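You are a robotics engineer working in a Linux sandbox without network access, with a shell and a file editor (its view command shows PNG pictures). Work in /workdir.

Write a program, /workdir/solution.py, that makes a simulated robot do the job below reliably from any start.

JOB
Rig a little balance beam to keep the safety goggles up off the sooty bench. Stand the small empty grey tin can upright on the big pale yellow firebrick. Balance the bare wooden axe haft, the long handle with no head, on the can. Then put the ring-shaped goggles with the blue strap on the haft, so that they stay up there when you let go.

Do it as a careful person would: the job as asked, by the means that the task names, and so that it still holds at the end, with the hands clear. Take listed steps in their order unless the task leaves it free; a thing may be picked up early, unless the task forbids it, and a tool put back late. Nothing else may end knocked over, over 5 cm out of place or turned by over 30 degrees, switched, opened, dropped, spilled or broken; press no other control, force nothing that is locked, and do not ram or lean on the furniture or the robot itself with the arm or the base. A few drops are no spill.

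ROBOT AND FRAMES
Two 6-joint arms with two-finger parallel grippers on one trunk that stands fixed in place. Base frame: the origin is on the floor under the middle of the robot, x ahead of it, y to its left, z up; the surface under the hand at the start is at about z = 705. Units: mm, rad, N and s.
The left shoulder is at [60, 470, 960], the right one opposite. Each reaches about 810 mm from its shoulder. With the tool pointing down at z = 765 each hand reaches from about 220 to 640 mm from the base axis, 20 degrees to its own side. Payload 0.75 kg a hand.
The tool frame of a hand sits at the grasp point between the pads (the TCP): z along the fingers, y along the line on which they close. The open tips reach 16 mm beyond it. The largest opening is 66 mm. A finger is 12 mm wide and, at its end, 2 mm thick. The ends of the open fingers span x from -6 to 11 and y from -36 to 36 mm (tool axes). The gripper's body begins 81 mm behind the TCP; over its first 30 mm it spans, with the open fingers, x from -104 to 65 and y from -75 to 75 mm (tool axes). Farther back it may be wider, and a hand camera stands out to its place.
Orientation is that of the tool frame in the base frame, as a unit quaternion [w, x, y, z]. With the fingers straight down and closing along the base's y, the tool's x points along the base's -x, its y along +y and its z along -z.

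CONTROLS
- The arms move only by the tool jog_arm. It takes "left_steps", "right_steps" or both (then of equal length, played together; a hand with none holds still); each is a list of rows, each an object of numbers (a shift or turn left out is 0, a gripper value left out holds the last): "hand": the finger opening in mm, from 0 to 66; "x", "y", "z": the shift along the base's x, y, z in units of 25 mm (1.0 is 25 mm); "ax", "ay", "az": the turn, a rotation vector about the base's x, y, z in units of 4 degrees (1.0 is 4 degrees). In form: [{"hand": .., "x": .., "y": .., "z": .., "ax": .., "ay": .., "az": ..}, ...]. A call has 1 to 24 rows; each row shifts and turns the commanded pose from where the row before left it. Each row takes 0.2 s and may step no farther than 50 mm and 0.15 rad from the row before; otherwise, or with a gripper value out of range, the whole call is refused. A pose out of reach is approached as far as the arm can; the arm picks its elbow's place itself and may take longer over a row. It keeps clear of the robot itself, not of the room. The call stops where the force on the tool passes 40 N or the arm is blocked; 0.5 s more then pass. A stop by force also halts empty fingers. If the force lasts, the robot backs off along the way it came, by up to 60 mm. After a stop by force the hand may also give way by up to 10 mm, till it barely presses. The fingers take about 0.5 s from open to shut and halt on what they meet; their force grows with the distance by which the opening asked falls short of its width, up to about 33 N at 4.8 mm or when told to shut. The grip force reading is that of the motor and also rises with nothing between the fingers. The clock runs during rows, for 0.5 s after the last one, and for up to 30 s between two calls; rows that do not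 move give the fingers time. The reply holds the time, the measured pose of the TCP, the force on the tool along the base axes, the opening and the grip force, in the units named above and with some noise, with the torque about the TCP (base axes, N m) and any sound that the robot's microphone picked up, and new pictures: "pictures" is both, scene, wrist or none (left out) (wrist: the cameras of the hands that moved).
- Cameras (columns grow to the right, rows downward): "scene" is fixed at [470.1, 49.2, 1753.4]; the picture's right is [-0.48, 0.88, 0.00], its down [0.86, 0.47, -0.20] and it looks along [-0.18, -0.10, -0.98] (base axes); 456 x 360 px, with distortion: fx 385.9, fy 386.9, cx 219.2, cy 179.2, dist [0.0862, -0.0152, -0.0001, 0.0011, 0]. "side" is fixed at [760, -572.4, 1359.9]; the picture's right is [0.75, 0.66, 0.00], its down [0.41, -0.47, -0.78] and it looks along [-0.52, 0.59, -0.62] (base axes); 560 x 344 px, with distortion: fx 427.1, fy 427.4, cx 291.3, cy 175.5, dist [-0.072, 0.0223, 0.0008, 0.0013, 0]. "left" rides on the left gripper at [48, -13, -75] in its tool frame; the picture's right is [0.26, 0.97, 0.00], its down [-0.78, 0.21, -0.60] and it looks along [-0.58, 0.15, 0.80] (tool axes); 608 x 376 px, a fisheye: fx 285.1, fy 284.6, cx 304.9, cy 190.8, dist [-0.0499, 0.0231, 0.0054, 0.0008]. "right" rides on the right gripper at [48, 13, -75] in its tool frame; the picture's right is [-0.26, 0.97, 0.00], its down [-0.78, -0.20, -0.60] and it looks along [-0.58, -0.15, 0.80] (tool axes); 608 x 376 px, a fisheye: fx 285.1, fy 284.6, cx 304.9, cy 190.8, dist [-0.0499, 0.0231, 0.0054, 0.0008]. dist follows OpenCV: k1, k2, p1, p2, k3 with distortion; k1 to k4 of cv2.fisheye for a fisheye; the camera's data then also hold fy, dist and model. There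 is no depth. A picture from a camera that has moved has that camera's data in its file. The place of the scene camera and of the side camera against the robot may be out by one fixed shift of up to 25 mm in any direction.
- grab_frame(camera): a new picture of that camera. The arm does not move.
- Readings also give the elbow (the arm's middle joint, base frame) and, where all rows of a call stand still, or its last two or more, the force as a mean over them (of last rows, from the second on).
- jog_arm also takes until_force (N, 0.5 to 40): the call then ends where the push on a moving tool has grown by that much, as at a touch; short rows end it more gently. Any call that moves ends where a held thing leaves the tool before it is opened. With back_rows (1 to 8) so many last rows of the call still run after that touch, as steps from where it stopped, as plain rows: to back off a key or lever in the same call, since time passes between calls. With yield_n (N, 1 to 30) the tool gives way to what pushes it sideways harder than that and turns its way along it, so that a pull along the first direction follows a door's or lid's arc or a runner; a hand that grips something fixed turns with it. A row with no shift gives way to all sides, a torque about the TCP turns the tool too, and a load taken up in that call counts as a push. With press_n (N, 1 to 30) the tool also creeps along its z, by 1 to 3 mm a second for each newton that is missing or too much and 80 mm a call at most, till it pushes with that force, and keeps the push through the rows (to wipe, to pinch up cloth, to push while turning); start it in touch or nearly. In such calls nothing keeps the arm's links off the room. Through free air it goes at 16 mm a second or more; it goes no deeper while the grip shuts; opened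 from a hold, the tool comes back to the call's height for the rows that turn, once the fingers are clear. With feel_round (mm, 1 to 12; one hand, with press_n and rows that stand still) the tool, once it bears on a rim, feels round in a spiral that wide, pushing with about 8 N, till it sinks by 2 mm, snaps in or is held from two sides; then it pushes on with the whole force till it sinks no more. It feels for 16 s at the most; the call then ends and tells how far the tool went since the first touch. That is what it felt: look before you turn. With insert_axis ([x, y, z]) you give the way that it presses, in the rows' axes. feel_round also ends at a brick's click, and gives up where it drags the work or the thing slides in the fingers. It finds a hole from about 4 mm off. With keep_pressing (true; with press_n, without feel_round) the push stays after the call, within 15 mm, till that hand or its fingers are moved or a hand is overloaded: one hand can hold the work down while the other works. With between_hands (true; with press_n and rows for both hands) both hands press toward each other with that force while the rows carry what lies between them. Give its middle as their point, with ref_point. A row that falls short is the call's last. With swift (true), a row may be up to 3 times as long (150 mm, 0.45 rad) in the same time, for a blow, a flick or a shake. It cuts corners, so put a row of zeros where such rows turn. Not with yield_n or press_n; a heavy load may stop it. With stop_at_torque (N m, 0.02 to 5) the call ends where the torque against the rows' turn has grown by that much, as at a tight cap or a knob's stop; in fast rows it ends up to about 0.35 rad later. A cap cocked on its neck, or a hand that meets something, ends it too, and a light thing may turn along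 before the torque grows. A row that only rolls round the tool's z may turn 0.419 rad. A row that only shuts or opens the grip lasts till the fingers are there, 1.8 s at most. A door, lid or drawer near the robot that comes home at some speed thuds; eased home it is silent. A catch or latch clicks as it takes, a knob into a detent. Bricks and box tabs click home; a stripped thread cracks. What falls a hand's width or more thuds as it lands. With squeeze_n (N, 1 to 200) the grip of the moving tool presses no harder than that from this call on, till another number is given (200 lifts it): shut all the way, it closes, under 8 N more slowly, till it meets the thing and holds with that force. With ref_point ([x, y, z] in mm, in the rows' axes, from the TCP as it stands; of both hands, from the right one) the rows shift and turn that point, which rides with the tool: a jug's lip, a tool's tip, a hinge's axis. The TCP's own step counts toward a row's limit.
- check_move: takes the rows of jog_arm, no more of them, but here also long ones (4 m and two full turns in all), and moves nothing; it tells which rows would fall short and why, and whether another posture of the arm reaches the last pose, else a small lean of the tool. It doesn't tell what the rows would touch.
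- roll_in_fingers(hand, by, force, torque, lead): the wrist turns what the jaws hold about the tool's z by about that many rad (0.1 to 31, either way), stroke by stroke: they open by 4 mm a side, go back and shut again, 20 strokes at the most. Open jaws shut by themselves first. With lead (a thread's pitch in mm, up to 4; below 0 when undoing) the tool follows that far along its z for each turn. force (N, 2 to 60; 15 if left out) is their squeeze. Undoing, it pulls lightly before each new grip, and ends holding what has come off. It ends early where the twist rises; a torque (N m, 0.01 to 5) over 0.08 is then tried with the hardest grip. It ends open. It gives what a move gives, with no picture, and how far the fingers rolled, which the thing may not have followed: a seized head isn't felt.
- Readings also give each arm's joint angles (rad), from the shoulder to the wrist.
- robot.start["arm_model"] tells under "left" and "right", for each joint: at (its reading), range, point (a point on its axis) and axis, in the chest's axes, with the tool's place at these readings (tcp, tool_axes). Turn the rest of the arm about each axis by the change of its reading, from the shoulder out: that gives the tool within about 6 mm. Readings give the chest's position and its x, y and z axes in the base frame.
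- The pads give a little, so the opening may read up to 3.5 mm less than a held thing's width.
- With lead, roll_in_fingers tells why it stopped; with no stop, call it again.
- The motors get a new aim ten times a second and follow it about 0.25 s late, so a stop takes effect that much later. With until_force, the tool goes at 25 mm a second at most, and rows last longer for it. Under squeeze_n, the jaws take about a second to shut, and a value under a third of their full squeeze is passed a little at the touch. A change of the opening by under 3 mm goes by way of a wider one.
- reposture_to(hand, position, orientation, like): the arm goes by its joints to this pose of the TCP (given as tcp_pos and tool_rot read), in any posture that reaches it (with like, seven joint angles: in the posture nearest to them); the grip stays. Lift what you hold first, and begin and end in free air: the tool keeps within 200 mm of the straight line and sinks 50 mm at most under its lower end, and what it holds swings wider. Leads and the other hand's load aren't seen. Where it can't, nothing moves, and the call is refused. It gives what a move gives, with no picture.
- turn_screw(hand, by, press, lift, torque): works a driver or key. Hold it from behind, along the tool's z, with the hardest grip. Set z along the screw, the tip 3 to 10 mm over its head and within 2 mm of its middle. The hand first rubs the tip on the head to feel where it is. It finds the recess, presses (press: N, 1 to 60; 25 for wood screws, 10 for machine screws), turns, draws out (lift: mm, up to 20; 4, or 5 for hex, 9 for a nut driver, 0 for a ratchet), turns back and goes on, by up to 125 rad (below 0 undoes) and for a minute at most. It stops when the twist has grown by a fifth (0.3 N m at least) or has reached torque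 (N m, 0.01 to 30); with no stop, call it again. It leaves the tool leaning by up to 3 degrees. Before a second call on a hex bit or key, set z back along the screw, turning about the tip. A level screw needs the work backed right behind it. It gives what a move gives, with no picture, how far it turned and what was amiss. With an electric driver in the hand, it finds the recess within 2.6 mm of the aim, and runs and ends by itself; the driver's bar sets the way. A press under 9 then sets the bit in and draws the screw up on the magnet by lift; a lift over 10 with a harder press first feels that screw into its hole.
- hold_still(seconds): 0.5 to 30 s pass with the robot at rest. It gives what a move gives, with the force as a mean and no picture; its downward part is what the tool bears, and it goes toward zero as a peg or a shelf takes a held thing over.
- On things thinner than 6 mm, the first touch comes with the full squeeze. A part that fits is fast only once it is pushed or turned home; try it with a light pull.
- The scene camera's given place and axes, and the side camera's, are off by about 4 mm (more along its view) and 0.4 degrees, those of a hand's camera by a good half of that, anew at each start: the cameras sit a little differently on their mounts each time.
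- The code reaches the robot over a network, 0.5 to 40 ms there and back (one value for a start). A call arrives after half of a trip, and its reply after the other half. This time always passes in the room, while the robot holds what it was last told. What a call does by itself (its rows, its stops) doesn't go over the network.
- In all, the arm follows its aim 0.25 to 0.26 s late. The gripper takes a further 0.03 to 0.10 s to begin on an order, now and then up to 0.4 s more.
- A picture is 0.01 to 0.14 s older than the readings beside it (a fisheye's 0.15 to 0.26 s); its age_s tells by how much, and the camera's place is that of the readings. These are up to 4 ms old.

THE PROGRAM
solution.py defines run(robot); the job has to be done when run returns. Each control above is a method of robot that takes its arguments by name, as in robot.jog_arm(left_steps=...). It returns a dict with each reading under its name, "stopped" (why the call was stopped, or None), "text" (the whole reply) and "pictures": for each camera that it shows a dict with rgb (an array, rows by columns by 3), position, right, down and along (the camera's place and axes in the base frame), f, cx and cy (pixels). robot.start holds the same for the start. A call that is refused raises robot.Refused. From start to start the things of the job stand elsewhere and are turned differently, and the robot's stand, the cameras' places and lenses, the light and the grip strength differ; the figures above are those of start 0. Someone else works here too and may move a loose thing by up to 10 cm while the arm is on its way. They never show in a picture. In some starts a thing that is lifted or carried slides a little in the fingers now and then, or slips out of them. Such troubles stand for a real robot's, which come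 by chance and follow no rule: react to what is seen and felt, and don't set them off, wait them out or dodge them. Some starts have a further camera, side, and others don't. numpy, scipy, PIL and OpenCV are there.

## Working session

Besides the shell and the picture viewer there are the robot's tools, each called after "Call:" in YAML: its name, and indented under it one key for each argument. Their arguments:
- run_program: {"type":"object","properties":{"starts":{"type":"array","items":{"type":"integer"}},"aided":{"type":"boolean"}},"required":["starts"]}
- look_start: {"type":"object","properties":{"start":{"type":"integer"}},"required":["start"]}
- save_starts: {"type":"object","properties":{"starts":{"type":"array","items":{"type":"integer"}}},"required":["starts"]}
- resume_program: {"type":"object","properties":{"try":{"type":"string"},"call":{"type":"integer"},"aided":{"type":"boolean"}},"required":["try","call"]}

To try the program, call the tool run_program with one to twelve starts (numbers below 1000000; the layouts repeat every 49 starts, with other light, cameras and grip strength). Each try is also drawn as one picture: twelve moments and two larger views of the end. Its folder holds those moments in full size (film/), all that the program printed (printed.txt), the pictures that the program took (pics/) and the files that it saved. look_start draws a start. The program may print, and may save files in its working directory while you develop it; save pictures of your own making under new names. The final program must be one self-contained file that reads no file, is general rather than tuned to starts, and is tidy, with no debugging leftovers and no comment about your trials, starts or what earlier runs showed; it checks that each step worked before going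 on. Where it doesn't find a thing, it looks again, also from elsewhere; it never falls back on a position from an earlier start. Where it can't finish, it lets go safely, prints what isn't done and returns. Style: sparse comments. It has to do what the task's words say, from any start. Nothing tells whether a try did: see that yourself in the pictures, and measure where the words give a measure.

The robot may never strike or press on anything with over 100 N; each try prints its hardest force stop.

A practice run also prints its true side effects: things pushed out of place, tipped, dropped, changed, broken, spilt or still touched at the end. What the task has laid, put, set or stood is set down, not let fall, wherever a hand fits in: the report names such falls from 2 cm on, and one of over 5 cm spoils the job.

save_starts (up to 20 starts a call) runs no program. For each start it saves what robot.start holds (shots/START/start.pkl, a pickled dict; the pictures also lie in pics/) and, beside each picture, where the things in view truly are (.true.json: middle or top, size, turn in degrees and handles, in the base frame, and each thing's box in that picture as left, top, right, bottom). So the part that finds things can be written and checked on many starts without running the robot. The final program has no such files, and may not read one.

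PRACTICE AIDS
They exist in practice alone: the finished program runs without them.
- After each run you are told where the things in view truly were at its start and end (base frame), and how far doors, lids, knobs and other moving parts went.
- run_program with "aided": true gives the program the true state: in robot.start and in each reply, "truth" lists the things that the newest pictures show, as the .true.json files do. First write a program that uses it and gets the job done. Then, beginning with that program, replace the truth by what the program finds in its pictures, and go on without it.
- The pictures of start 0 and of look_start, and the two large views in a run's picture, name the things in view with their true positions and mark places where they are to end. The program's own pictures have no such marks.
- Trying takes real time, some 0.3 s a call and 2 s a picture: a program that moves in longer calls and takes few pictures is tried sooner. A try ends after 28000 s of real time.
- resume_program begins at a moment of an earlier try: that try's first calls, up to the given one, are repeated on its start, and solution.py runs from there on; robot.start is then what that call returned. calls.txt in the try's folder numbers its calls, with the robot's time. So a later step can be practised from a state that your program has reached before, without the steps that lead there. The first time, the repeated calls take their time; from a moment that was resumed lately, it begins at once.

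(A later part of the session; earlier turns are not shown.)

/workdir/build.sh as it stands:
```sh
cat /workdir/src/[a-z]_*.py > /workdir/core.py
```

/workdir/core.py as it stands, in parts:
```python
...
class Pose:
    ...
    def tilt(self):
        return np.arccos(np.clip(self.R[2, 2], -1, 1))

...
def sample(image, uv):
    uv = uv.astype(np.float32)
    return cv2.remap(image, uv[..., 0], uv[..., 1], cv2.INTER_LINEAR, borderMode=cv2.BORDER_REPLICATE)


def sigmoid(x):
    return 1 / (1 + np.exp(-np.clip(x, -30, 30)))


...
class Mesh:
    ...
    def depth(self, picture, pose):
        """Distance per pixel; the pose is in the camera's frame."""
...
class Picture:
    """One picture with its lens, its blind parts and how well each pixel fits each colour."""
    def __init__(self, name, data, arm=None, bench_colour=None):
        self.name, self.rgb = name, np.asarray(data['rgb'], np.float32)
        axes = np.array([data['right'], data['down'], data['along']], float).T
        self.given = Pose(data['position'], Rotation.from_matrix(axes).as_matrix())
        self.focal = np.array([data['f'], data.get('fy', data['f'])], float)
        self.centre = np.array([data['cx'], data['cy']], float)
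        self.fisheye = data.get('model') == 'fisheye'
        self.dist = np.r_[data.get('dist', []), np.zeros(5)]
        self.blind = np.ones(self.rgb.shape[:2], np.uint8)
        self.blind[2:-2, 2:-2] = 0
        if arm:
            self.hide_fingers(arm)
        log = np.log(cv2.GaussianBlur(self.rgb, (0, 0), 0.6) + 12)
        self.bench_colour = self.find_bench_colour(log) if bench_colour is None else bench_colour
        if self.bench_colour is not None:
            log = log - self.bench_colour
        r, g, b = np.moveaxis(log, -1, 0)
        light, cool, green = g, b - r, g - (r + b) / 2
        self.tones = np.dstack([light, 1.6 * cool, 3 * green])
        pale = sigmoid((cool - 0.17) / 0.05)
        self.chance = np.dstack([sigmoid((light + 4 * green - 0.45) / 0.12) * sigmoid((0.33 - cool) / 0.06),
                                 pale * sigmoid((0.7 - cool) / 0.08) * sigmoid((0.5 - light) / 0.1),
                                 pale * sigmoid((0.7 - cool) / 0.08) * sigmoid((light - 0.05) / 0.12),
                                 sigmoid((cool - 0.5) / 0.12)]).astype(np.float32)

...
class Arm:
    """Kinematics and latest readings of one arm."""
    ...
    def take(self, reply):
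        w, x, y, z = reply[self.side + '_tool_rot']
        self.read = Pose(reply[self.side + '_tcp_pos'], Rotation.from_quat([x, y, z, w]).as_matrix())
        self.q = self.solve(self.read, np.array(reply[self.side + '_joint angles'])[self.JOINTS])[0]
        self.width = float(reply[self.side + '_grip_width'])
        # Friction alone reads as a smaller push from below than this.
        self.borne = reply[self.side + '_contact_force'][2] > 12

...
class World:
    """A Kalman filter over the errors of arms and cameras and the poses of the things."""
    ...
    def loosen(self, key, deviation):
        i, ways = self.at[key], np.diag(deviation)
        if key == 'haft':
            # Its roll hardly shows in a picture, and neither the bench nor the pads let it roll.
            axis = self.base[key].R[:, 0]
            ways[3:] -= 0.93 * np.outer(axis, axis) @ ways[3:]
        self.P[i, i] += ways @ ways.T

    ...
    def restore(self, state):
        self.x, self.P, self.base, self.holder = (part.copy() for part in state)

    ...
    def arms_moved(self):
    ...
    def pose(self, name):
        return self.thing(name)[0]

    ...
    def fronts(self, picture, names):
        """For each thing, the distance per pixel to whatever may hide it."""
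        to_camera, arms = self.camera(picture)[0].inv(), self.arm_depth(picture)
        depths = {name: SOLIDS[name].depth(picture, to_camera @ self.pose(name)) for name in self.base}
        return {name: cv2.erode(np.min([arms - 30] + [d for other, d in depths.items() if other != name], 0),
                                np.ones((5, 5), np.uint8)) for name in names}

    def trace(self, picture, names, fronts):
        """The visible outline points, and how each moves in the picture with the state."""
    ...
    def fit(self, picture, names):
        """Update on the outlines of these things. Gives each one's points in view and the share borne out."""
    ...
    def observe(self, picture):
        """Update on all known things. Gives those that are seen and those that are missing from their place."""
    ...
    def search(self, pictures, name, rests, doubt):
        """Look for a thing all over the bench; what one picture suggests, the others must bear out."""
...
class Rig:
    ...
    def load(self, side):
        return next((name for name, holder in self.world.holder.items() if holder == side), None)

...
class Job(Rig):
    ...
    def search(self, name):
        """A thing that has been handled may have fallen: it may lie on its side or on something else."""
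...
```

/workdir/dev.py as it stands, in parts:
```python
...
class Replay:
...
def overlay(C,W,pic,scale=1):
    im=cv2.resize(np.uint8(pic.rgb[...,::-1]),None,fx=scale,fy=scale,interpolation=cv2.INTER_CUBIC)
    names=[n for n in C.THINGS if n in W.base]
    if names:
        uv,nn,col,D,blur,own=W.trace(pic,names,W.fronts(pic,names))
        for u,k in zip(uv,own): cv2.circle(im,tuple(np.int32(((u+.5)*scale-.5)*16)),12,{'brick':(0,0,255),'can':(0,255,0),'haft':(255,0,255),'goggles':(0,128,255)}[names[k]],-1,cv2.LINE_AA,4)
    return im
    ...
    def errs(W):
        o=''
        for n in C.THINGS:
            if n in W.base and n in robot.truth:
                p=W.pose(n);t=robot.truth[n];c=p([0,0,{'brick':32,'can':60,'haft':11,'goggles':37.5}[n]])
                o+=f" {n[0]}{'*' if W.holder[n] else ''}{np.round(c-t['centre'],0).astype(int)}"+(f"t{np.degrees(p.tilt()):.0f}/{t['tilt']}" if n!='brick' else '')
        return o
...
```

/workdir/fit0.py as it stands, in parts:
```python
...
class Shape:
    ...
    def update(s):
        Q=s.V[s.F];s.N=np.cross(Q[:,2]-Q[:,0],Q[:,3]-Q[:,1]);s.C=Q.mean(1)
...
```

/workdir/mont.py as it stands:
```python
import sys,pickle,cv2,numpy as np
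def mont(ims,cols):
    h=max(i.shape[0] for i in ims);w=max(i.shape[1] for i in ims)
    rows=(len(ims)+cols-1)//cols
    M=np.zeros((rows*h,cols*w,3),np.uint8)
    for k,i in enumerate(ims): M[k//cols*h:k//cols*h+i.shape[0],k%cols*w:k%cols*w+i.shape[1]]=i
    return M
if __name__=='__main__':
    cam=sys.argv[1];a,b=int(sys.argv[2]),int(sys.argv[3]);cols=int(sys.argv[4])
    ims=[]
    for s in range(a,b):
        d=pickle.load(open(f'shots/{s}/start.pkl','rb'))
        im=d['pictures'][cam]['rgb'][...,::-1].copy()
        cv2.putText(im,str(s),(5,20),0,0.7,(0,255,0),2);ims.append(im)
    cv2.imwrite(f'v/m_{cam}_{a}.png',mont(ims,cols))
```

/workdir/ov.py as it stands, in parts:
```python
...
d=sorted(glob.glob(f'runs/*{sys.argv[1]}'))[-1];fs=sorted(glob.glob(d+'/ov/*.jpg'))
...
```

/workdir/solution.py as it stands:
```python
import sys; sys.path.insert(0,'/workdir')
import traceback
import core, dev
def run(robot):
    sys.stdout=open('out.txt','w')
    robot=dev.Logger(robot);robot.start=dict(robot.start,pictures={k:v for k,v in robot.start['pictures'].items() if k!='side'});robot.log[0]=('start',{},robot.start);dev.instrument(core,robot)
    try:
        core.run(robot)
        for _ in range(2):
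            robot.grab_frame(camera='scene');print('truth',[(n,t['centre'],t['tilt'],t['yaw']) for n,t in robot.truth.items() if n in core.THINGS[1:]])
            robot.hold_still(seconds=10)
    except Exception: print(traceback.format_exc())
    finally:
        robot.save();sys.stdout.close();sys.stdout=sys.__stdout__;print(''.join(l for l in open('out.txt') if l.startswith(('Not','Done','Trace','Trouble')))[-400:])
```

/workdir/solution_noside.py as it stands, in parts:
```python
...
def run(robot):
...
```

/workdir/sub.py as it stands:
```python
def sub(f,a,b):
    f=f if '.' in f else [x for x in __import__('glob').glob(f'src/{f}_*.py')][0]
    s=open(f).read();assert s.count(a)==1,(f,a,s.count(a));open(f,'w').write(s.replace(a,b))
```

```bash
cd /workdir && cat > t31.py <<'EOF'
import re,glob,numpy as np
out=[]
for f in sorted(glob.glob('runs/0[1-3]*_start*/out.txt')):
    if f<'runs/015': continue
    best={}
    for l in open(f):
        m=re.match(r'\s*(\d+)   (left|right)\s',l)
        if m:
            for k in 'chg':
                s=re.search(r' '+k+r'(\d+):([\d.]+)',l)
                if k+'*' in l and s and int(s[1])>=40: best.setdefault(k,[]).append((float(s[2]),int(m[1]),m[2]))
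    if 'c' in best: out.append((min(best['c']),f[5:-8]))
out.sort();print(len(out));[print(o) for o in out[:22]]
EOF
python t31.py; cat t20.py | head -40; cat ov.py
```

```text
73
((0.28, 38, 'right'), '034_start78')
((0.31, 43, 'right'), '017_start47')
((0.34, 50, 'right'), '034_start81')
((0.4, 39, 'right'), '033_start69')
((0.44, 69, 'right'), '018_start18')
((0.47, 44, 'right'), '025_start38')
((0.47, 50, 'left'), '019_start25')
((0.49, 35, 'right'), '018_start11')
((0.49, 48, 'right'), '033_start64')
((0.5, 42, 'right'), '034_start75')
((0.51, 137, 'right'), '024_start33')
((0.53, 54, 'right'), '028_start42')
((0.54, 42, 'right'), '025_start36')
((0.59, 44, 'right'), '018_start10')
((0.6, 50, 'right'), '033_start67')
((0.6, 52, 'right'), '025_start37')
((0.6, 63, 'right'), '028_start44')
((0.61, 38, 'right'), '033_start74')
((0.61, 47, 'right'), '033_start68')
((0.63, 40, 'right'), '018_start17')
((0.63, 54, 'right'), '025_start39')
((0.63, 64, 'right'), '017_start14')
import pickle,sys,glob,re,numpy as np
for d in sorted(glob.glob(f'runs/{sys.argv[1]}*')):
    try: L=pickle.load(open(d+'/log.pkl','rb'))
    except Exception: continue
    txt=open(d+'/out.txt').read()
    for m in re.finditer(r'(\d+) == (?:ease_grip|loosen_grip|sit_level).*?SIT (\w+) roll (\S+)',txt,re.S):
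        n=int(m[1]);o=''
        for k in (n,n+6):
            T={}
            for e in L[:k+1]:
                for t in e[2].get('truth') or []: T[t['name'].split()[-1]]=t
            g,h,c=T['goggles'],T['haft'],T['can'];a=np.radians(h['yaw']);dd=np.array(g['centre'])-h['centre'];u=np.array([np.cos(a),np.sin(a),0]);u*=np.sign(u@dd)
            v=np.cross([0,0,1],u);dc=np.array(c['centre'])-h['centre']
            o+=f" | al {dd@u:.0f} lat {dd@v:4.1f} z {g['centre'][2]:.0f} t{g['tilt']} h{np.diff(g['foot_top_z'])[0]:.0f}"
        print(d[9:],m[2],m[3],o,round(np.degrees(np.arctan2(u[1],u[0]))),h['foot_top_z'],re.findall(r'lean (\d+)',txt)[-1])
import sys,glob,cv2
from mont import mont
d=sorted(glob.glob(f'runs/*{sys.argv[1]}'))[-1];fs=sorted(glob.glob(d+'/ov/*.jpg'))
a,b=int(sys.argv[2]),int(sys.argv[3]);cams=sys.argv[4].split(',') if len(sys.argv)>4 else None
fs=[f for f in fs if a<=int(f.split('/')[-1][:3])<=b and (not cams or f.split('_')[-1][:-4] in cams)]
print(d,len(fs));cv2.imwrite('v/a.png',mont([cv2.imread(f) for f in fs[:12]],3 if len(fs)>4 else 2))
```

```bash
cd /workdir && cat > t32.py <<'EOF'
# snapshots of the world just before each hand-camera look at the held can (open-loop replay of logged runs)
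import sys,pickle,copy,glob,numpy as np,importlib
import dev
def snaps(C,d):
    R=dev.Replay(d+'/log.pkl');out=[];obs=C.World.observe
    class End(BaseException): pass
    def obs2(W,pic):
        if W.holder.get('can')==pic.name:
            arm=W.arms[pic.name]
            out.append((R.i,copy.deepcopy(W),R.log[R.i][2]['pictures'][pic.name],pic.bench_colour,[t for t in R.log[R.i][2].get('truth') or [] if t['name'].endswith(' can')]))
        elif out and not W.holder.get('can'): raise End
        return obs(W,pic)
    C.World.observe=obs2
    try: C.run(R)
    except (End,SystemExit) as e: print(d,type(e).__name__,len(out))
    C.World.observe=obs
    return out
if __name__=='__main__':
    import core as C
    for d in sys.argv[1:]:
        pickle.dump(snaps(C,'runs/'+d),open(f'v/snap_{d}.pkl','wb'))
EOF
export OMP_NUM_THREADS=1 OPENBLAS_NUM_THREADS=1
(python t32.py 034_start81 034_start78 034_start75 034_start67 > v/o1.txt 2>&1 &
python t32.py 034_start76 034_start77 034_start79 034_start80 > v/o2.txt 2>&1; wait); cat v/o1.txt v/o2.txt
```

```text
Trouble: can not seen in the hand
runs/034_start81 End 6
runs/034_start78 End 9
runs/034_start75 End 12
Trouble: can moved
runs/034_start67 End 8
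runs/034_start76 End 8
Trouble: can moved
runs/034_start77 End 8
runs/034_start79 End 8
runs/034_start80 End 8
```

```bash
cd /workdir && cat > t33.py <<'EOF'
import sys,pickle,glob,numpy as np,cv2,core as C,dev
from mont import mont
np.set_printoptions(precision=2,suppress=True,linewidth=200)
ims=[]
for f in sorted(glob.glob('v/snap_*.pkl')):
    S=pickle.load(open(f,'rb'))
    for i,W,data,bc,T in S[2:][:5]:
        side=W.holder['can'];pic=C.Picture(side,data,W.arms[side],bc)
        r=W.fit(pic,[n for n in C.THINGS if n in W.base])
        uv,n,col,D,blur,own=W.trace(pic,['can'],W.fronts(pic,['can']))
        t=C.sample(pic.tones,(uv-3*n)[None])[0]/[1,1.6,3];o=C.sample(pic.tones,(uv+3*n)[None])[0]/[1,1.6,3]
        print(f[12:-4],i,np.round(r['can'],2),'in light',np.percentile(t[:,0],[10,50,90]),'cool',np.percentile(t[:,1],[10,30,50,90]),'green',np.percentile(t[:,2],[10,50,90]),'| out cool',np.percentile(o[:,1],[10,50,90]))
        if r['can'][1]<0.62:
            im=dev.overlay(C,W,pic);g=cv2.cvtColor(np.uint8(255*pic.chance[...,C.GREY]),cv2.COLOR_GRAY2BGR);cv2.putText(im,f'{f[12:-4]} {i}',(5,20),0,.6,(0,255,255),2);ims+=[im[:250,150:],g[:250,150:]]
cv2.imwrite('v/a.png',mont(ims[:16],4))
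EOF
python t33.py
```

```text
tart67 48 [71.    0.69] in light [-0.36 -0.23 -0.05] cool [0.11 0.14 0.15 0.36] green [-0.02 -0.    0.01] | out cool [-0.04  0.03  0.23]
tart67 51 [74.    0.79] in light [-0.36 -0.12  0.05] cool [0.12 0.18 0.24 0.4 ] green [-0.01 -0.    0.01] | out cool [-0.03  0.03  0.26]
tart67 53 [74.   0.8] in light [-0.48 -0.25 -0.01] cool [0.12 0.17 0.24 0.41] green [-0.01 -0.01  0.01] | out cool [-0.05  0.02  0.29]
tart67 61 [74.    0.66] in light [-0.44 -0.14  0.09] cool [0.12 0.15 0.2  0.39] green [-0.01  0.    0.02] | out cool [-0.05  0.01  0.3 ]
tart67 67 [76.    0.67] in light [-0.41 -0.11  0.12] cool [0.11 0.16 0.18 0.39] green [-0.01  0.    0.01] | out cool [-0.05  0.01  0.27]
tart75 37 [95.    0.57] in light [-0.68 -0.35 -0.09] cool [0.13 0.26 0.31 0.33] green [-0.01  0.01  0.02] | out cool [0.03 0.25 0.41]
tart75 40 [97.    0.58] in light [-0.54 -0.33 -0.12] cool [0.19 0.26 0.29 0.31] green [-0.02 -0.    0.01] | out cool [-0.7   0.25  0.39]
tart75 42 [98.   0.5] in light [-0.6  -0.4  -0.16] cool [0.16 0.23 0.27 0.29] green [-0.02 -0.01  0.01] | out cool [-0.1   0.28  0.4 ]
tart75 44 [98.    0.59] in light [-0.55 -0.39 -0.16] cool [0.16 0.23 0.27 0.3 ] green [-0.02 -0.01  0.01] | out cool [-0.12  0.13  0.39]
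tart75 48 [98.    0.55] in light [-0.56 -0.39 -0.17] cool [0.19 0.26 0.27 0.29] green [-0.02 -0.01  0.01] | out cool [0.01 0.19 0.38]
tart76 36 [85.    0.82] in light [-0.2   0.1   0.25] cool [0.16 0.18 0.19 0.39] green [-0.01 -0.    0.01] | out cool [-0.02  0.01  0.13]
tart76 38 [85.    0.95] in light [-0.25  0.03  0.16] cool [0.16 0.18 0.23 0.4 ] green [-0.01  0.    0.01] | out cool [-0.02  0.02  0.3 ]
tart76 40 [86.    0.98] in light [-0.08  0.02  0.14] cool [0.16 0.17 0.21 0.38] green [-0.01  0.    0.02] | out cool [-0.04  0.01  0.3 ]
tart76 46 [86.    0.92] in light [0.02 0.1  0.19] cool [0.14 0.15 0.21 0.38] green [-0.01  0.01  0.01] | out cool [-0.04  0.    0.31]
tart76 52 [85.    0.89] in light [-0.05  0.05  0.15] cool [0.13 0.15 0.21 0.38] green [-0.01  0.01  0.02] | out cool [-0.04 -0.    0.31]
tart77 51 [66.    0.83] in light [-0.2  0.   0.1] cool [0.14 0.17 0.21 0.37] green [-0.01 -0.    0.01] | out cool [-0.14  0.    0.16]
tart77 54 [68.    0.89] in light [-0.36 -0.12 -0.03] cool [0.2  0.23 0.28 0.38] green [-0.01 -0.01  0.  ] | out cool [-0.02  0.02  0.16]
tart77 56 [68.    0.84] in light [-0.38 -0.08 -0.04] cool [0.18 0.23 0.27 0.37] green [-0.01 -0.01  0.  ] | out cool [-0.02  0.02  0.18]
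tart77 60 [66.    0.87] in light [-0.38 -0.05 -0.04] cool [0.16 0.2  0.26 0.36] green [-0.01 -0.    0.01] | out cool [-0.03  0.01  0.11]
tart77 65 [69.    0.81] in light [-0.33  0.    0.03] cool [0.15 0.19 0.26 0.38] green [-0.01 -0.    0.01] | out cool [-0.02  0.01  0.12]
tart78 43 [76.    0.55] in light [-0.29 -0.15  0.13] cool [0.03 0.11 0.18 0.33] green [-0.01  0.    0.01] | out cool [-0.01  0.05  0.2 ]
tart78 44 [74.    0.84] in light [-0.39 -0.29 -0.19] cool [0.14 0.16 0.17 0.33] green [-0.01 -0.    0.01] | out cool [-0.05  0.04  0.18]
tart78 48 [78.    0.84] in light [-0.26 -0.    0.05] cool [0.15 0.18 0.24 0.34] green [-0.01 -0.    0.  ] | out cool [-0.04  0.05  0.24]
tart78 50 [75.    0.74] in light [-0.32 -0.04  0.08] cool [0.1  0.15 0.23 0.34] green [-0.01 -0.    0.01] | out cool [-0.03  0.04  0.17]
tart78 56 [76.    0.62] in light [-0.3  -0.01  0.13] cool [0.08 0.1  0.23 0.34] green [-0.01 -0.    0.02] | out cool [-0.04  0.03  0.16]
tart79 39 [104.     0.89] in light [-0.76 -0.13  0.02] cool [0.16 0.24 0.26 0.45] green [-0.02 -0.01  0.01] | out cool [-0.02  0.05  0.11]
tart79 42 [104.     0.98] in light [-0.36  0.13  0.19] cool [0.15 0.19 0.23 0.44] green [-0.01  0.    0.02] | out cool [-0.01  0.03  0.09]
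tart79 44 [105.     0.86] in light [-0.24  0.24  0.35] cool [0.12 0.17 0.24 0.43] green [-0.01  0.    0.02] | out cool [-0.04  0.03  0.11]
tart79 50 [107.     0.83] in light [-0.31  0.16  0.24] cool [0.12 0.16 0.24 0.43] green [-0.01  0.    0.03] | out cool [-0.04  0.01  0.07]
tart79 52 [104.     0.83] in light [-0.35  0.17  0.24] cool [0.12 0.17 0.22 0.43] green [-0.01  0.    0.03] | out cool [-0.04  0.01  0.07]
tart80 35 [120.     0.81] in light [-0.15  0.05  0.2 ] cool [0.12 0.23 0.25 0.39] green [-0.01  0.01  0.02] | out cool [-0.01  0.02  0.08]
tart80 38 [120.     0.86] in light [-0.26  0.04  0.17] cool [0.14 0.17 0.23 0.38] green [-0.01 -0.    0.01] | out cool [-0.03  0.01  0.39]
tart80 40 [121.     0.72] in light [-0.24  0.07  0.22] cool [0.12 0.15 0.22 0.38] green [-0.01  0.    0.02] | out cool [-0.04 -0.01  0.41]
tart80 48 [120.     0.65] in light [-0.22  0.15  0.3 ] cool [0.12 0.13 0.19 0.38] green [-0.01  0.01  0.02] | out cool [-0.05 -0.02  0.12]
tart80 55 [121.     0.69] in light [-0.21  0.14  0.32] cool [0.11 0.14 0.2  0.38] green [-0.01  0.01  0.02] | out cool [-0.04 -0.01  0.11]
tart81 39 [87.    0.95] in light [-0.38 -0.12  0.2 ] cool [0.18 0.21 0.26 0.41] green [-0.02 -0.01  0.01] | out cool [0.01 0.09 0.23]
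tart81 41 [88.    0.62] in light [-0.06  0.09  0.25] cool [0.12 0.13 0.29 0.41] green [-0.01 -0.    0.02] | out cool [-0.01  0.03  0.28]
tart81 43 [89.   0.4] in light [-0.47  0.12  0.28] cool [0.1  0.11 0.26 0.39] green [-0.02 -0.01  0.03] | out cool [-0.01  0.06  0.28]
tart81 50 [88.    0.34] in light [-0.52  0.07  0.22] cool [0.09 0.11 0.23 0.39] green [-0.02 -0.    0.03] | out cool [-0.01  0.04  0.25]
```

View /workdir/v/a.png

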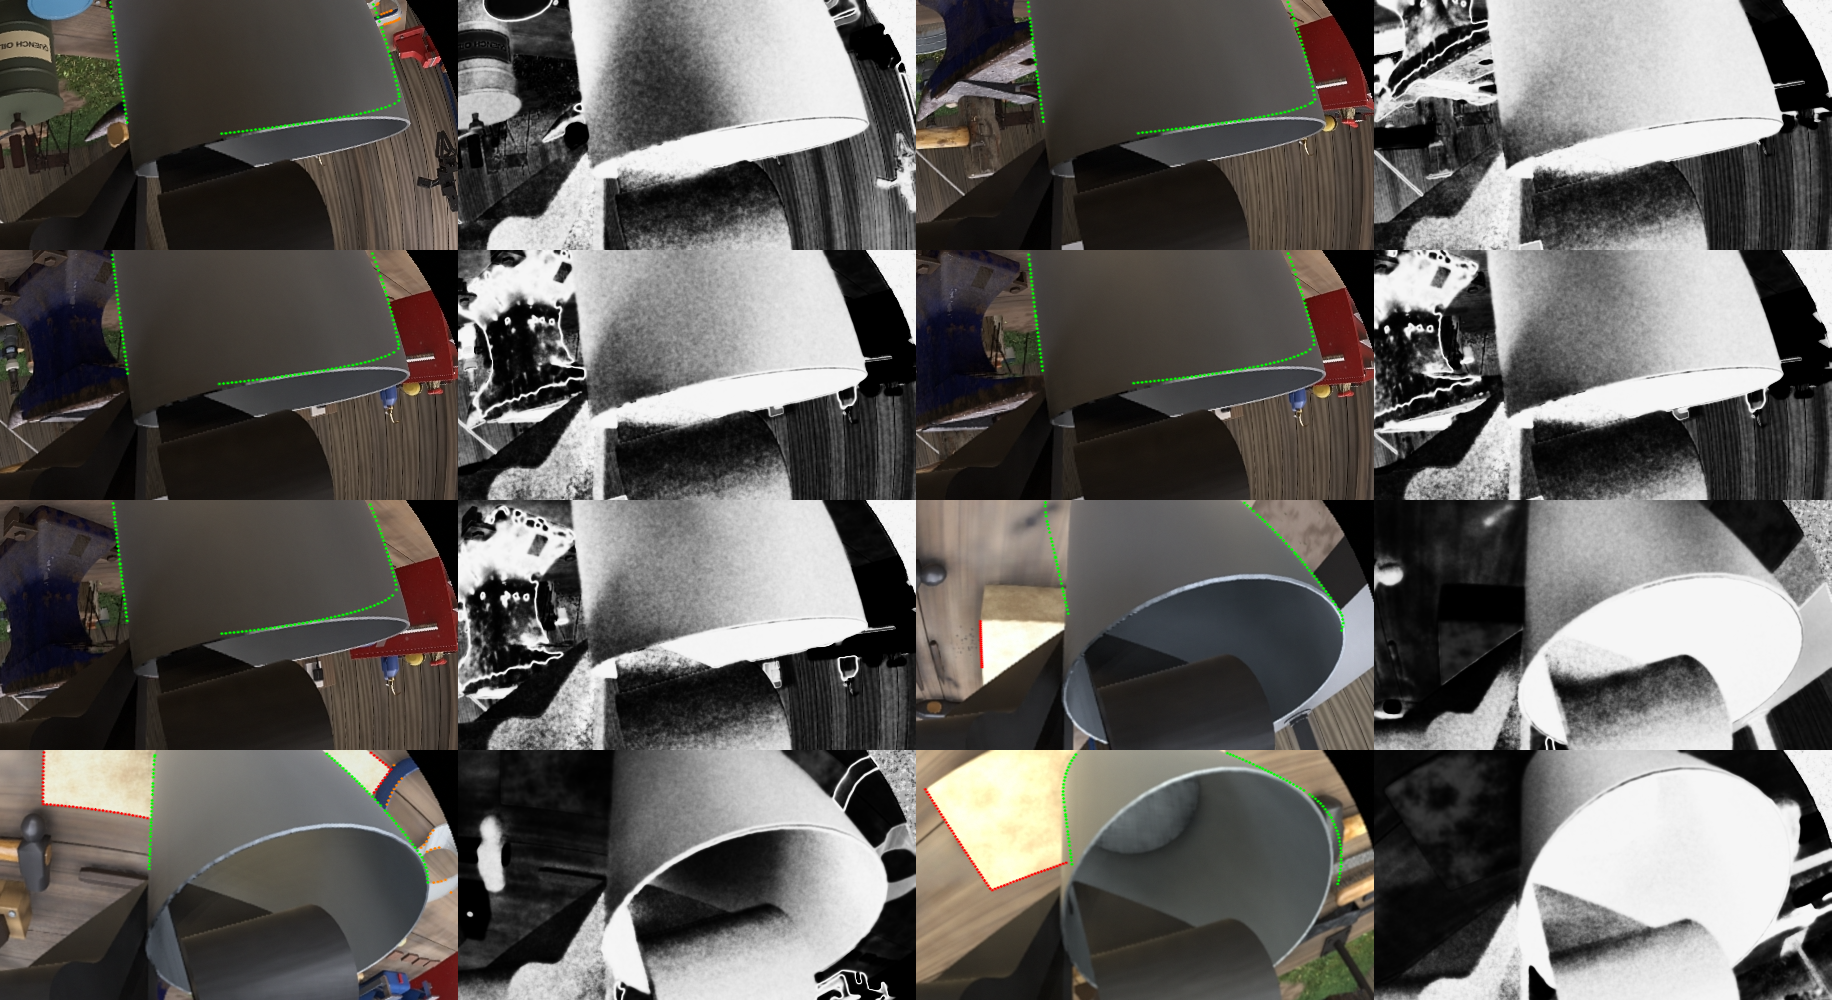

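```bash
cd /workdir && cat > t32.py <<'EOF'
# records the filter's inputs while the can is held (exact replay of logged runs)
import sys,pickle,copy,numpy as np,importlib
import dev
def record(C,d):
    R=dev.Replay(d+'/log.pkl');ops=[];obs,loo,mov=C.World.observe,C.World.loosen,C.World.arms_moved;depth=[0]
    class End(BaseException): pass
    def obs2(W,pic):
        if W.holder.get('can'):
            if not ops: ops.append(('init',R.log[0][2],R.log[R.i-1][2],{s:(a.q,a.read.p,a.read.R,a.width) for s,a in W.arms.items()},W.x.copy(),W.P.copy(),{n:(p.p,p.R) for n,p in W.base.items()},dict(W.holder)))
            ops.append(('observe',R.i,pic.name,R.log[R.i][2]['pictures'][pic.name],pic.bench_colour,[t for t in R.log[R.i][2].get('truth') or [] if t['name'].endswith((' can','brick'))]))
        elif ops: raise End
        depth[0]+=1
        try: return obs(W,pic)
        finally: depth[0]-=1
    def loo2(W,k,dv):
        if ops and not depth[0]: ops.append(('loosen',k,dv))
        return loo(W,k,dv)
    def mov2(W):
        if ops: ops.append(('moved',{k:v for k,v in R.log[R.i][2].items() if k!='pictures'}))
        depth[0]+=1;mov(W);depth[0]-=1
    C.World.observe,C.World.loosen,C.World.arms_moved=obs2,loo2,mov2
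    try: C.run(R)
    except (End,SystemExit) as e: print(d,type(e).__name__,len(ops),flush=True)
    C.World.observe,C.World.loosen,C.World.arms_moved=obs,loo,mov
    return ops
if __name__=='__main__':
    sys.path.insert(0,'runs');C=importlib.import_module(sys.argv[1])
    for d in sys.argv[2:]: pickle.dump(record(C,'runs/'+d),open(f'v/ops_{d}.pkl','wb'))
EOF
rm v/snap_*; cp core.py runs/core_034.py
export OMP_NUM_THREADS=1 OPENBLAS_NUM_THREADS=1
( (python t32.py core_034 $(cd runs; ls -d 034_*); python t32.py core_028 028_start42 028_start44) > v/o1.txt 2>&1 &
python t32.py core_032 $(cd runs; ls -d 033_*) > v/o2.txt 2>&1; wait); cat v/o1.txt v/o2.txt
```

```text
Trouble: can moved
runs/034_start67 End 68
runs/034_start75 End 91
runs/034_start76 End 65
Trouble: can moved
runs/034_start77 End 63
runs/034_start78 End 69
runs/034_start79 End 62
runs/034_start80 End 69
Trouble: can not seen in the hand
runs/034_start81 End 57
runs/028_start42 End 47
Trouble: can moved
runs/028_start44 End 54
runs/033_start63 End 65
runs/033_start64 End 60
runs/033_start65 End 67
runs/033_start66 End 62
runs/033_start67 End 66
runs/033_start68 End 61
runs/033_start69 End 66
runs/033_start70 End 60
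runs/033_start71 End 66
runs/033_start72 End 62
Trouble: can moved
runs/033_start73 End 62
runs/033_start74 End 61
```

```bash
cd /workdir && cat > t33.py <<'EOF'
import sys,pickle,glob,types,numpy as np,cv2,dev
np.set_printoptions(precision=2,suppress=True,linewidth=220)
src=open('core.py').read()
V={'base':[],
 'pale11':[("pale = sigmoid((cool - 0.17) / 0.05)","pale = sigmoid((cool - (0.11 if arm and arm.width < 10 else 0.17)) / 0.05)")],
 'pale08':[("pale = sigmoid((cool - 0.17) / 0.05)","pale = sigmoid((cool - (0.08 if arm and arm.width < 10 else 0.17)) / 0.05)")],
}
exec(open('v/variants.py').read())
for a,b in V[sys.argv[1]]:
    assert src.count(a)==1,a;src=src.replace(a,b)
C=types.ModuleType('C');exec(src,C.__dict__)
mins=[];errs=[]
for f in sorted(glob.glob('v/ops_*.pkl')):
    ops=pickle.load(open(f,'rb'));_,start,_,A,x,P,base,holder=ops[0]
    arms={s:C.Arm(s,start) for s in C.SIDES}
    for s,(q,p,R,w) in A.items(): arms[s].q,arms[s].read,arms[s].width=q,C.Pose(p,R),w
    W=C.World(arms);W.restore((x,P,{n:C.Pose(*v) for n,v in base.items()},holder));side=holder['can']
    last={};fit,ref=W.fit,W.refit
    def fit2(p,n): r=fit(p,n);last.update(r);return r
    def ref2(*a): r=ref(*a);last.update(r[1]);return r
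    W.fit,W.refit=fit2,ref2;sh=[];T={};E=[]
    for op in ops[1:]:
        if op[0]=='loosen': W.loosen(*op[1:])
        elif op[0]=='moved':
            for a in arms.values(): a.take(op[1])
            W.arms_moved()
        else:
            _,i,name,data,bc,t=op;pic=C.Picture(name,data,arms.get(name),bc);W.observe(pic)
            for u in t: T[u['name'][-3:]]=u
            if name==side:
                sh.append(last['can'][1]);cv2.imwrite(f'v/o_{sys.argv[1]}_{f[6:-4]}_{i}.jpg',dev.overlay(C,W,pic))
                if 'can' in T and 'ick' in T: E.append(np.r_[W.pose('can')([0,0,60])-T['can']['centre']-(W.pose('brick')([0,0,32])-T['ick']['centre']),np.degrees(W.pose('can').tilt())-T['can']['tilt']])
    mins.append(min(sh));errs.append(E[-1]);print(f[6:-4],np.array(sh),E[-1].round(0),flush=True)
print(sys.argv[1],'min shares',np.sort(mins)[:8],'rms',np.sqrt(np.mean(np.square(errs),0)))
EOF
touch v/variants.py; export OMP_NUM_THREADS=1 OPENBLAS_NUM_THREADS=1
(python t33.py base > v/o1.txt 2>&1 & python t33.py pale11 > v/o2.txt 2>&1; wait); cat v/o1.txt v/o2.txt
```

```text
028_start42 [0.95 0.96 0.42 0.53 0.53 0.52] [2. 0. 1. 0.]
028_start44 [0.95 0.94 0.6  0.69 0.76 0.72] [ 0.  0.  2. -0.]
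033_start63 [0.98 0.97 0.97 0.94 0.93 0.88 0.85 0.83] [-0. -0.  3.  0.]
033_start64 [0.77 0.84 0.92 0.51 0.52 0.49 0.52 0.5 ] [-5. -9. -2. -9.]
033_start65 [0.69 0.71 0.95 0.89 0.83 0.82 0.77 0.76] [ 2. -0. -1.  0.]
033_start66 [0.74 0.83 0.94 0.82 0.93 0.8  0.81 0.69] [-0. -3.  2. -1.]
033_start67 [0.71 0.73 0.65 0.66 0.65 0.63 0.61 0.58] [ 1. -1.  1. -0.]
033_start68 [0.77 0.62 0.79 0.64 0.62 0.78 0.79 0.79] [-0.  1.  3.  0.]
033_start69 [0.61 0.73 0.87 0.86 0.76 0.71 0.69 0.88 0.9 ] [-1. -1.  3.  0.]
033_start70 [0.82 0.82 0.81 0.92 0.84 0.75 0.74 0.66] [ 2. -1.  1.  0.]
033_start71 [0.89 0.89 0.78 0.96 0.9  0.99 0.97 0.98] [1. 1. 2. 0.]
033_start72 [0.95 0.91 0.88 0.85 0.83 0.76 0.74 0.75] [ 0. -2.  2.  0.]
033_start73 [0.96 0.83 0.95 0.62 0.7  0.73 0.69 0.7 ] [-1.  2.  2. -0.]
033_start74 [0.71 0.75 0.77 0.82 0.78 0.73 0.78 0.75] [ 1. -1.  2.  1.]
034_start67 [0.81 0.79 0.67 0.77 0.83 0.66 0.68 0.65] [ 1. -1.  2. -0.]
034_start75 [0.68 0.95 0.94 0.94 0.88 0.97 0.99 0.96 0.7  0.8  0.78 0.84] [-5. -0. -7.  2.]
034_start76 [0.89 0.89 0.81 0.95 0.97 0.94 0.9  0.81] [ 1. -1.  2.  0.]
034_start77 [0.67 0.71 0.82 0.89 0.84 0.87 0.84 0.8 ] [-0. -1.  1.  0.]
034_start78 [0.27 0.38 0.85 0.82 0.86 0.72 0.62 0.63 0.59] [0. 1. 1. 0.]
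034_start79 [0.88 0.88 0.9  0.98 0.86 0.83 0.83 0.83] [-0.  0.  3.  0.]
034_start80 [0.91 0.88 0.82 0.85 0.71 0.66 0.7  0.68] [-1.  0.  2.  0.]
034_start81 [0.92 0.94 0.95 0.62 0.4  0.39] [4. 3. 5. 1.]
base min shares [0.27 0.39 0.42 0.49 0.58 0.6  0.61 0.62] rms [1.9  2.21 2.59 2.06]
028_start42 [0.94 0.93 0.67 0.7  0.68 0.66] [1. 0. 1. 0.]
028_start44 [0.97 0.98 0.6  0.75 0.8  0.75] [ 0.  0.  2. -0.]
033_start63 [0.91 0.88 0.93 0.91 0.89 0.87 0.85 0.84] [-0. -1.  3.  0.]
033_start64 [0.93 0.94 0.87 0.52 0.53 0.52 0.5  0.52] [-5. -9. -2. -9.]
033_start65 [0.82 0.81 0.91 0.86 0.91 0.92 0.91 0.88] [ 2. -0. -0.  0.]
033_start66 [0.75 0.84 0.86 0.76 0.87 0.78 0.75 0.65] [-0. -3.  2. -1.]
033_start67 [0.83 0.82 0.76 0.81 0.79 0.79 0.77 0.76] [ 1. -0.  1. -0.]
033_start68 [0.96 0.66 0.9  0.75 0.71 0.91 0.92 0.93] [-0.  1.  3.  0.]
033_start69 [0.79 0.83 0.84 0.87 0.49 0.49 0.77 0.88 0.87] [-1. -1.  3.  0.]
033_start70 [0.87 0.88 0.92 0.96 0.96 0.91 0.91 0.87] [ 2. -1.  2.  0.]
033_start71 [0.76 0.8  0.68 0.92 0.87 0.98 0.95 0.97] [1. 1. 2. 0.]
033_start72 [0.96 0.94 0.95 0.91 0.92 0.88 0.86 0.88] [ 0. -2.  2.  0.]
033_start73 [0.95 0.84 0.85 0.68 0.81 0.84 0.83 0.81] [-1.  2.  2. -0.]
033_start74 [0.71 0.73 0.73 0.73 0.65 0.7  0.75 0.72] [ 0. -1.  2.  1.]
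034_start67 [0.89 0.88 0.76 0.82 0.85 0.77 0.79 0.79] [ 1. -0.  2. -0.]
034_start75 [0.72 0.64 0.57 0.59 0.49 0.57 0.5  0.58 0.39 0.93 0.84 0.84] [-2.  2. -6. -1.]
034_start76 [0.9  0.93 0.91 0.94 0.97 0.95 0.99 0.97] [ 1. -1.  2.  0.]
034_start77 [0.88 0.9  0.9  0.86 0.87 0.88 0.84 0.86] [-0. -1.  1.  0.]
034_start78 [0.5  0.54 0.94 0.91 0.94 0.87 0.76 0.77 0.77] [0. 1. 2. 0.]
034_start79 [0.97 0.96 0.94 0.99 0.98 0.98 0.99 0.99] [-0.  0.  3.  0.]
034_start80 [0.95 0.93 0.9  0.91 0.87 0.83 0.87 0.84] [-0.  1.  2.  0.]
034_start81 [0.84 0.96 0.95 0.74 0.55 0.58] [ 1. -1.  3. -0.]
pale11 min shares [0.39 0.49 0.5  0.5  0.55 0.6  0.65 0.65] rms [1.45 2.14 2.4  1.88]
```

```bash
cd /workdir && cat > t34.py <<'EOF'
import sys,glob,cv2
from mont import mont
ims=[]
for spec in sys.argv[2:]:
    d,*idx=spec.split(':')
    fs=sorted(glob.glob(f'v/o_{sys.argv[1]}_{d}_*.jpg'),key=lambda f:int(f.split('_')[-1][:-4]))
    for i in idx:
        im=cv2.imread(fs[int(i)]);cv2.putText(im,fs[int(i)][2:-4],(5,20),0,.6,(0,255,255),2);ims.append(im)
cv2.imwrite('v/a.png',mont(ims,3))
EOF
python t34.py pale11 033_start64:2:3:7 034_start75:0:8:11; grep -n -A28 "== carry can" runs/033_start64/out.txt | cut -c1-170
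```

```text
38: 35 == carry can right
39- 36 r n7 to [ 588 -292  942] miss [-3.4 -1.6  0.9] [-0.  -0.  -0.1] F[  2   0 -10] w4.9 play[ 3 21  5  3  2  3]
40- 37   right b0:0.00 c98:0.90 h0:0.00 g0:0.00   b[ 1 -1  0] c*[ 1 -1 -3]t5/5 h[ 1 -1  0]t0/5 g[3 1 0]t0/1
41- 38 r n23 to [530  -9 942] miss [ 1.5 -2.3  3.5] [-0.4 -1.9 -0.3] F[-20 -16  -2] w2.5 play[ 3 21  5  3  2  3]
42- 39   right b27:0.96 c99:0.51 h0:0.00 g157:0.80   b[ 1 -2  0] c*[ -4 -12  -1]t3/11 h[ 1 -1  0]t0/5 g[2 0 0]t0/1
43- 40 r n2 to [530  -9 917] miss [-0.5  1.6  0.6] [-0.1  0.1 -0.4] F[4 3 5] w2.5 play[ 3 21  5  3  2  3]
44- 41   right b31:1.00 c101:0.51 h0:0.00 g163:0.77   b[ 1 -1  0] c*[ -4 -11  -1]t2/11 h[ 1 -1  0]t0/5 g[3 1 0]t0/1
45- 42   scene b57:0.97 c4:0.98 h70:0.99 g178:0.74   b[ 1 -1  0] c*[ -4 -11  -1]t2/11 h[ 1 -1  0]t0/5 g[3 0 0]t0/1
46- 42 == set_down can right
47- 43 r n5 to [528 -12 897] miss [ 0.   0.9 -2.5] [0.2 0.3 0.3] F[3 1 6] w2.5 play[ 3 21  5  3  2  3]
48- 44 r n1 to [528 -12 897] miss [-0.1  0.5  0. ] [-0.3 -0.3 -0. ] F[-9 -7  3] w2.5 play[ 3 21  6  3  2  3]
49- 45   right b32:1.00 c101:0.50 h0:0.00 g175:0.74   b[ 1 -1  0] c*[ -5 -11  -1]t0/11 h[ 1 -1  0]t0/5 g[3 0 0]t0/1
50- 46 r n2 to [529 -13 891] miss [-1.1  1.2  1.5] [0.3 0.2 0.1] F[-19 -16  -1] w2.5 play[ 3 21  6  3  2  3]
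51- 47 r n1 to [529 -13 891] miss [-0.1 -0.7  0.1] [-0.3 -0.3  0.3] F[-7 -6 -4] w2.5 play[ 3 21  6  3  2  4]
52- 48   right b32:1.00 c101:0.49 h0:0.00 g173:0.77   b[ 1 -1  0] c*[ -5 -11  -3]t1/11 h[ 1 -1  0]t0/5 g[3 0 0]t0/1
53- 49 r n3 to [529 -12 884] miss [ 1.2 -2.1 -4.3] [-0.4  0.3 -0.2] F[ 7  6 10] w2.5 play[ 3 21  6  3  2  4]
54- 50   right b32:1.00 c100:0.50 h0:0.00 g182:0.73   b[ 1 -1  0] c*[ -4 -10  -2]t1/10 h[ 1 -1  0]t0/5 g[3 0 0]t0/1
55- 50 == let_go right
56- 50 == fingers right 42 5
57-       width 42.0
58- 52 r n7 to [522 -22 927] miss [-4.5  2.7  6.1] [ 0.5 -0.3  0.4] F[19 15 -4] w42.0 play[ 3 21  6  3  2  4]
59- 53 r n4 to [526 -25 960] miss [-1.5 -0.   0.7] [ 0.3  0.1 -0.1] F[ 1  0 -8] w42.0 play[ 3 21  6  3  2  4]
60- 54   right b17:1.00 c148:0.95 h0:0.00 g162:0.81   b[ 1 -3  0] c[ 3 -2  0]t0/0 h[ 1 -2  0]t0/5 g[ 4 -1  0]t0/1
61- 54 == survey
62- 55 r n19 to [ 300 -480 1080] miss [  1.   -1.3 -21.8] [ 0.6  1.8 -0.3] F[ 4  0 -7] w42.0 play[ 3 21  6  3  2  4]
63- 56   scene b112:1.00 c56:0.88 h165:0.98 g178:0.75   b[ 1 -2  0] c[ 2 -3  0]t0/0 h[ 1 -2  0]t0/5 g[ 4 -1  0]t0/1
64- 57   left  b1:0.00 c0:0.00 h56:0.83 g106:0.95   b[ 2 -3  0] c[ 3 -3  0]t0/0 h[ 2 -2  0]t0/5 g[ 4 -1  0]t0/1
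65- 58   right b0:0.00 c0:0.00 h231:1.00 g0:0.00   b[ 2 -3  0] c[ 2 -3  0]t0/0 h[ 1 -2  0]t0/5 g[ 4 -1  0]t0/1
66-PLAN goggles c7.6 ASIDE[400. 250. 705.]60 left lean 0 at [  0. -59.  60.] op 66 2s
```

View /workdir/v/a.png

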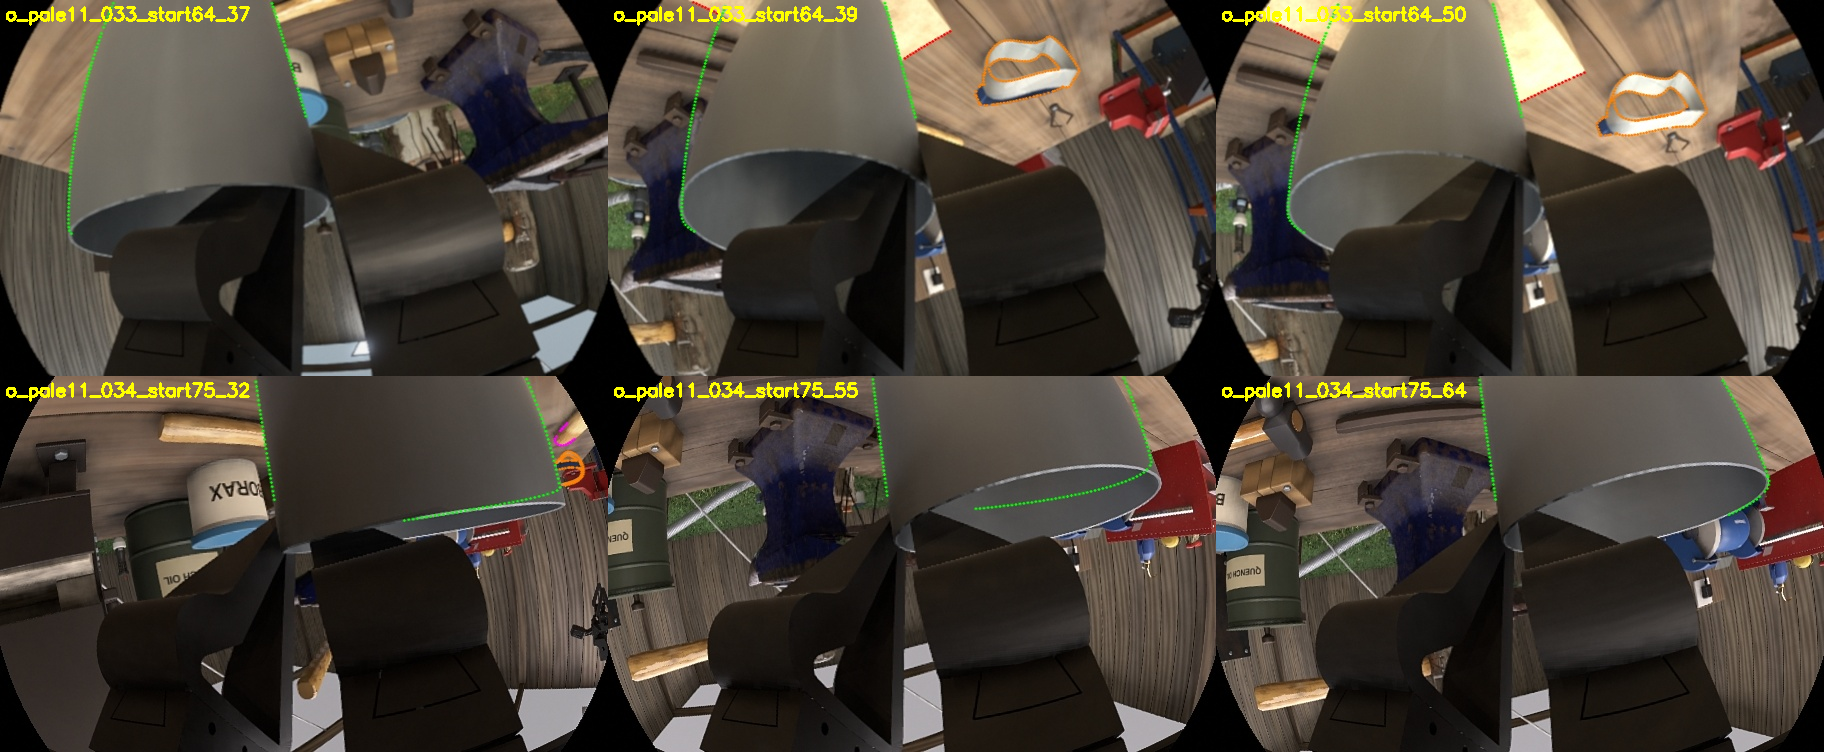

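```bash
cd /workdir && python - <<'EOF'
from sub import sub
sub('b', """        pale = sigmoid((cool - 0.17) / 0.05)
""", """        # A can in the fingers mirrors the warm colours below it.
        pale = sigmoid((cool - (0.11 if arm and arm.width < 10 else 0.17)) / 0.05)
""")
EOF
rm -f v/o_*.jpg; sh build.sh && cp core.py solution.py && cp core.py runs/core_035.py && python -m pyflakes solution.py; python -c "import solution" && diff solution.py safe_032.py | grep -c '^[<>]'
```

```text
13
python3.13: No module named pyflakes
```

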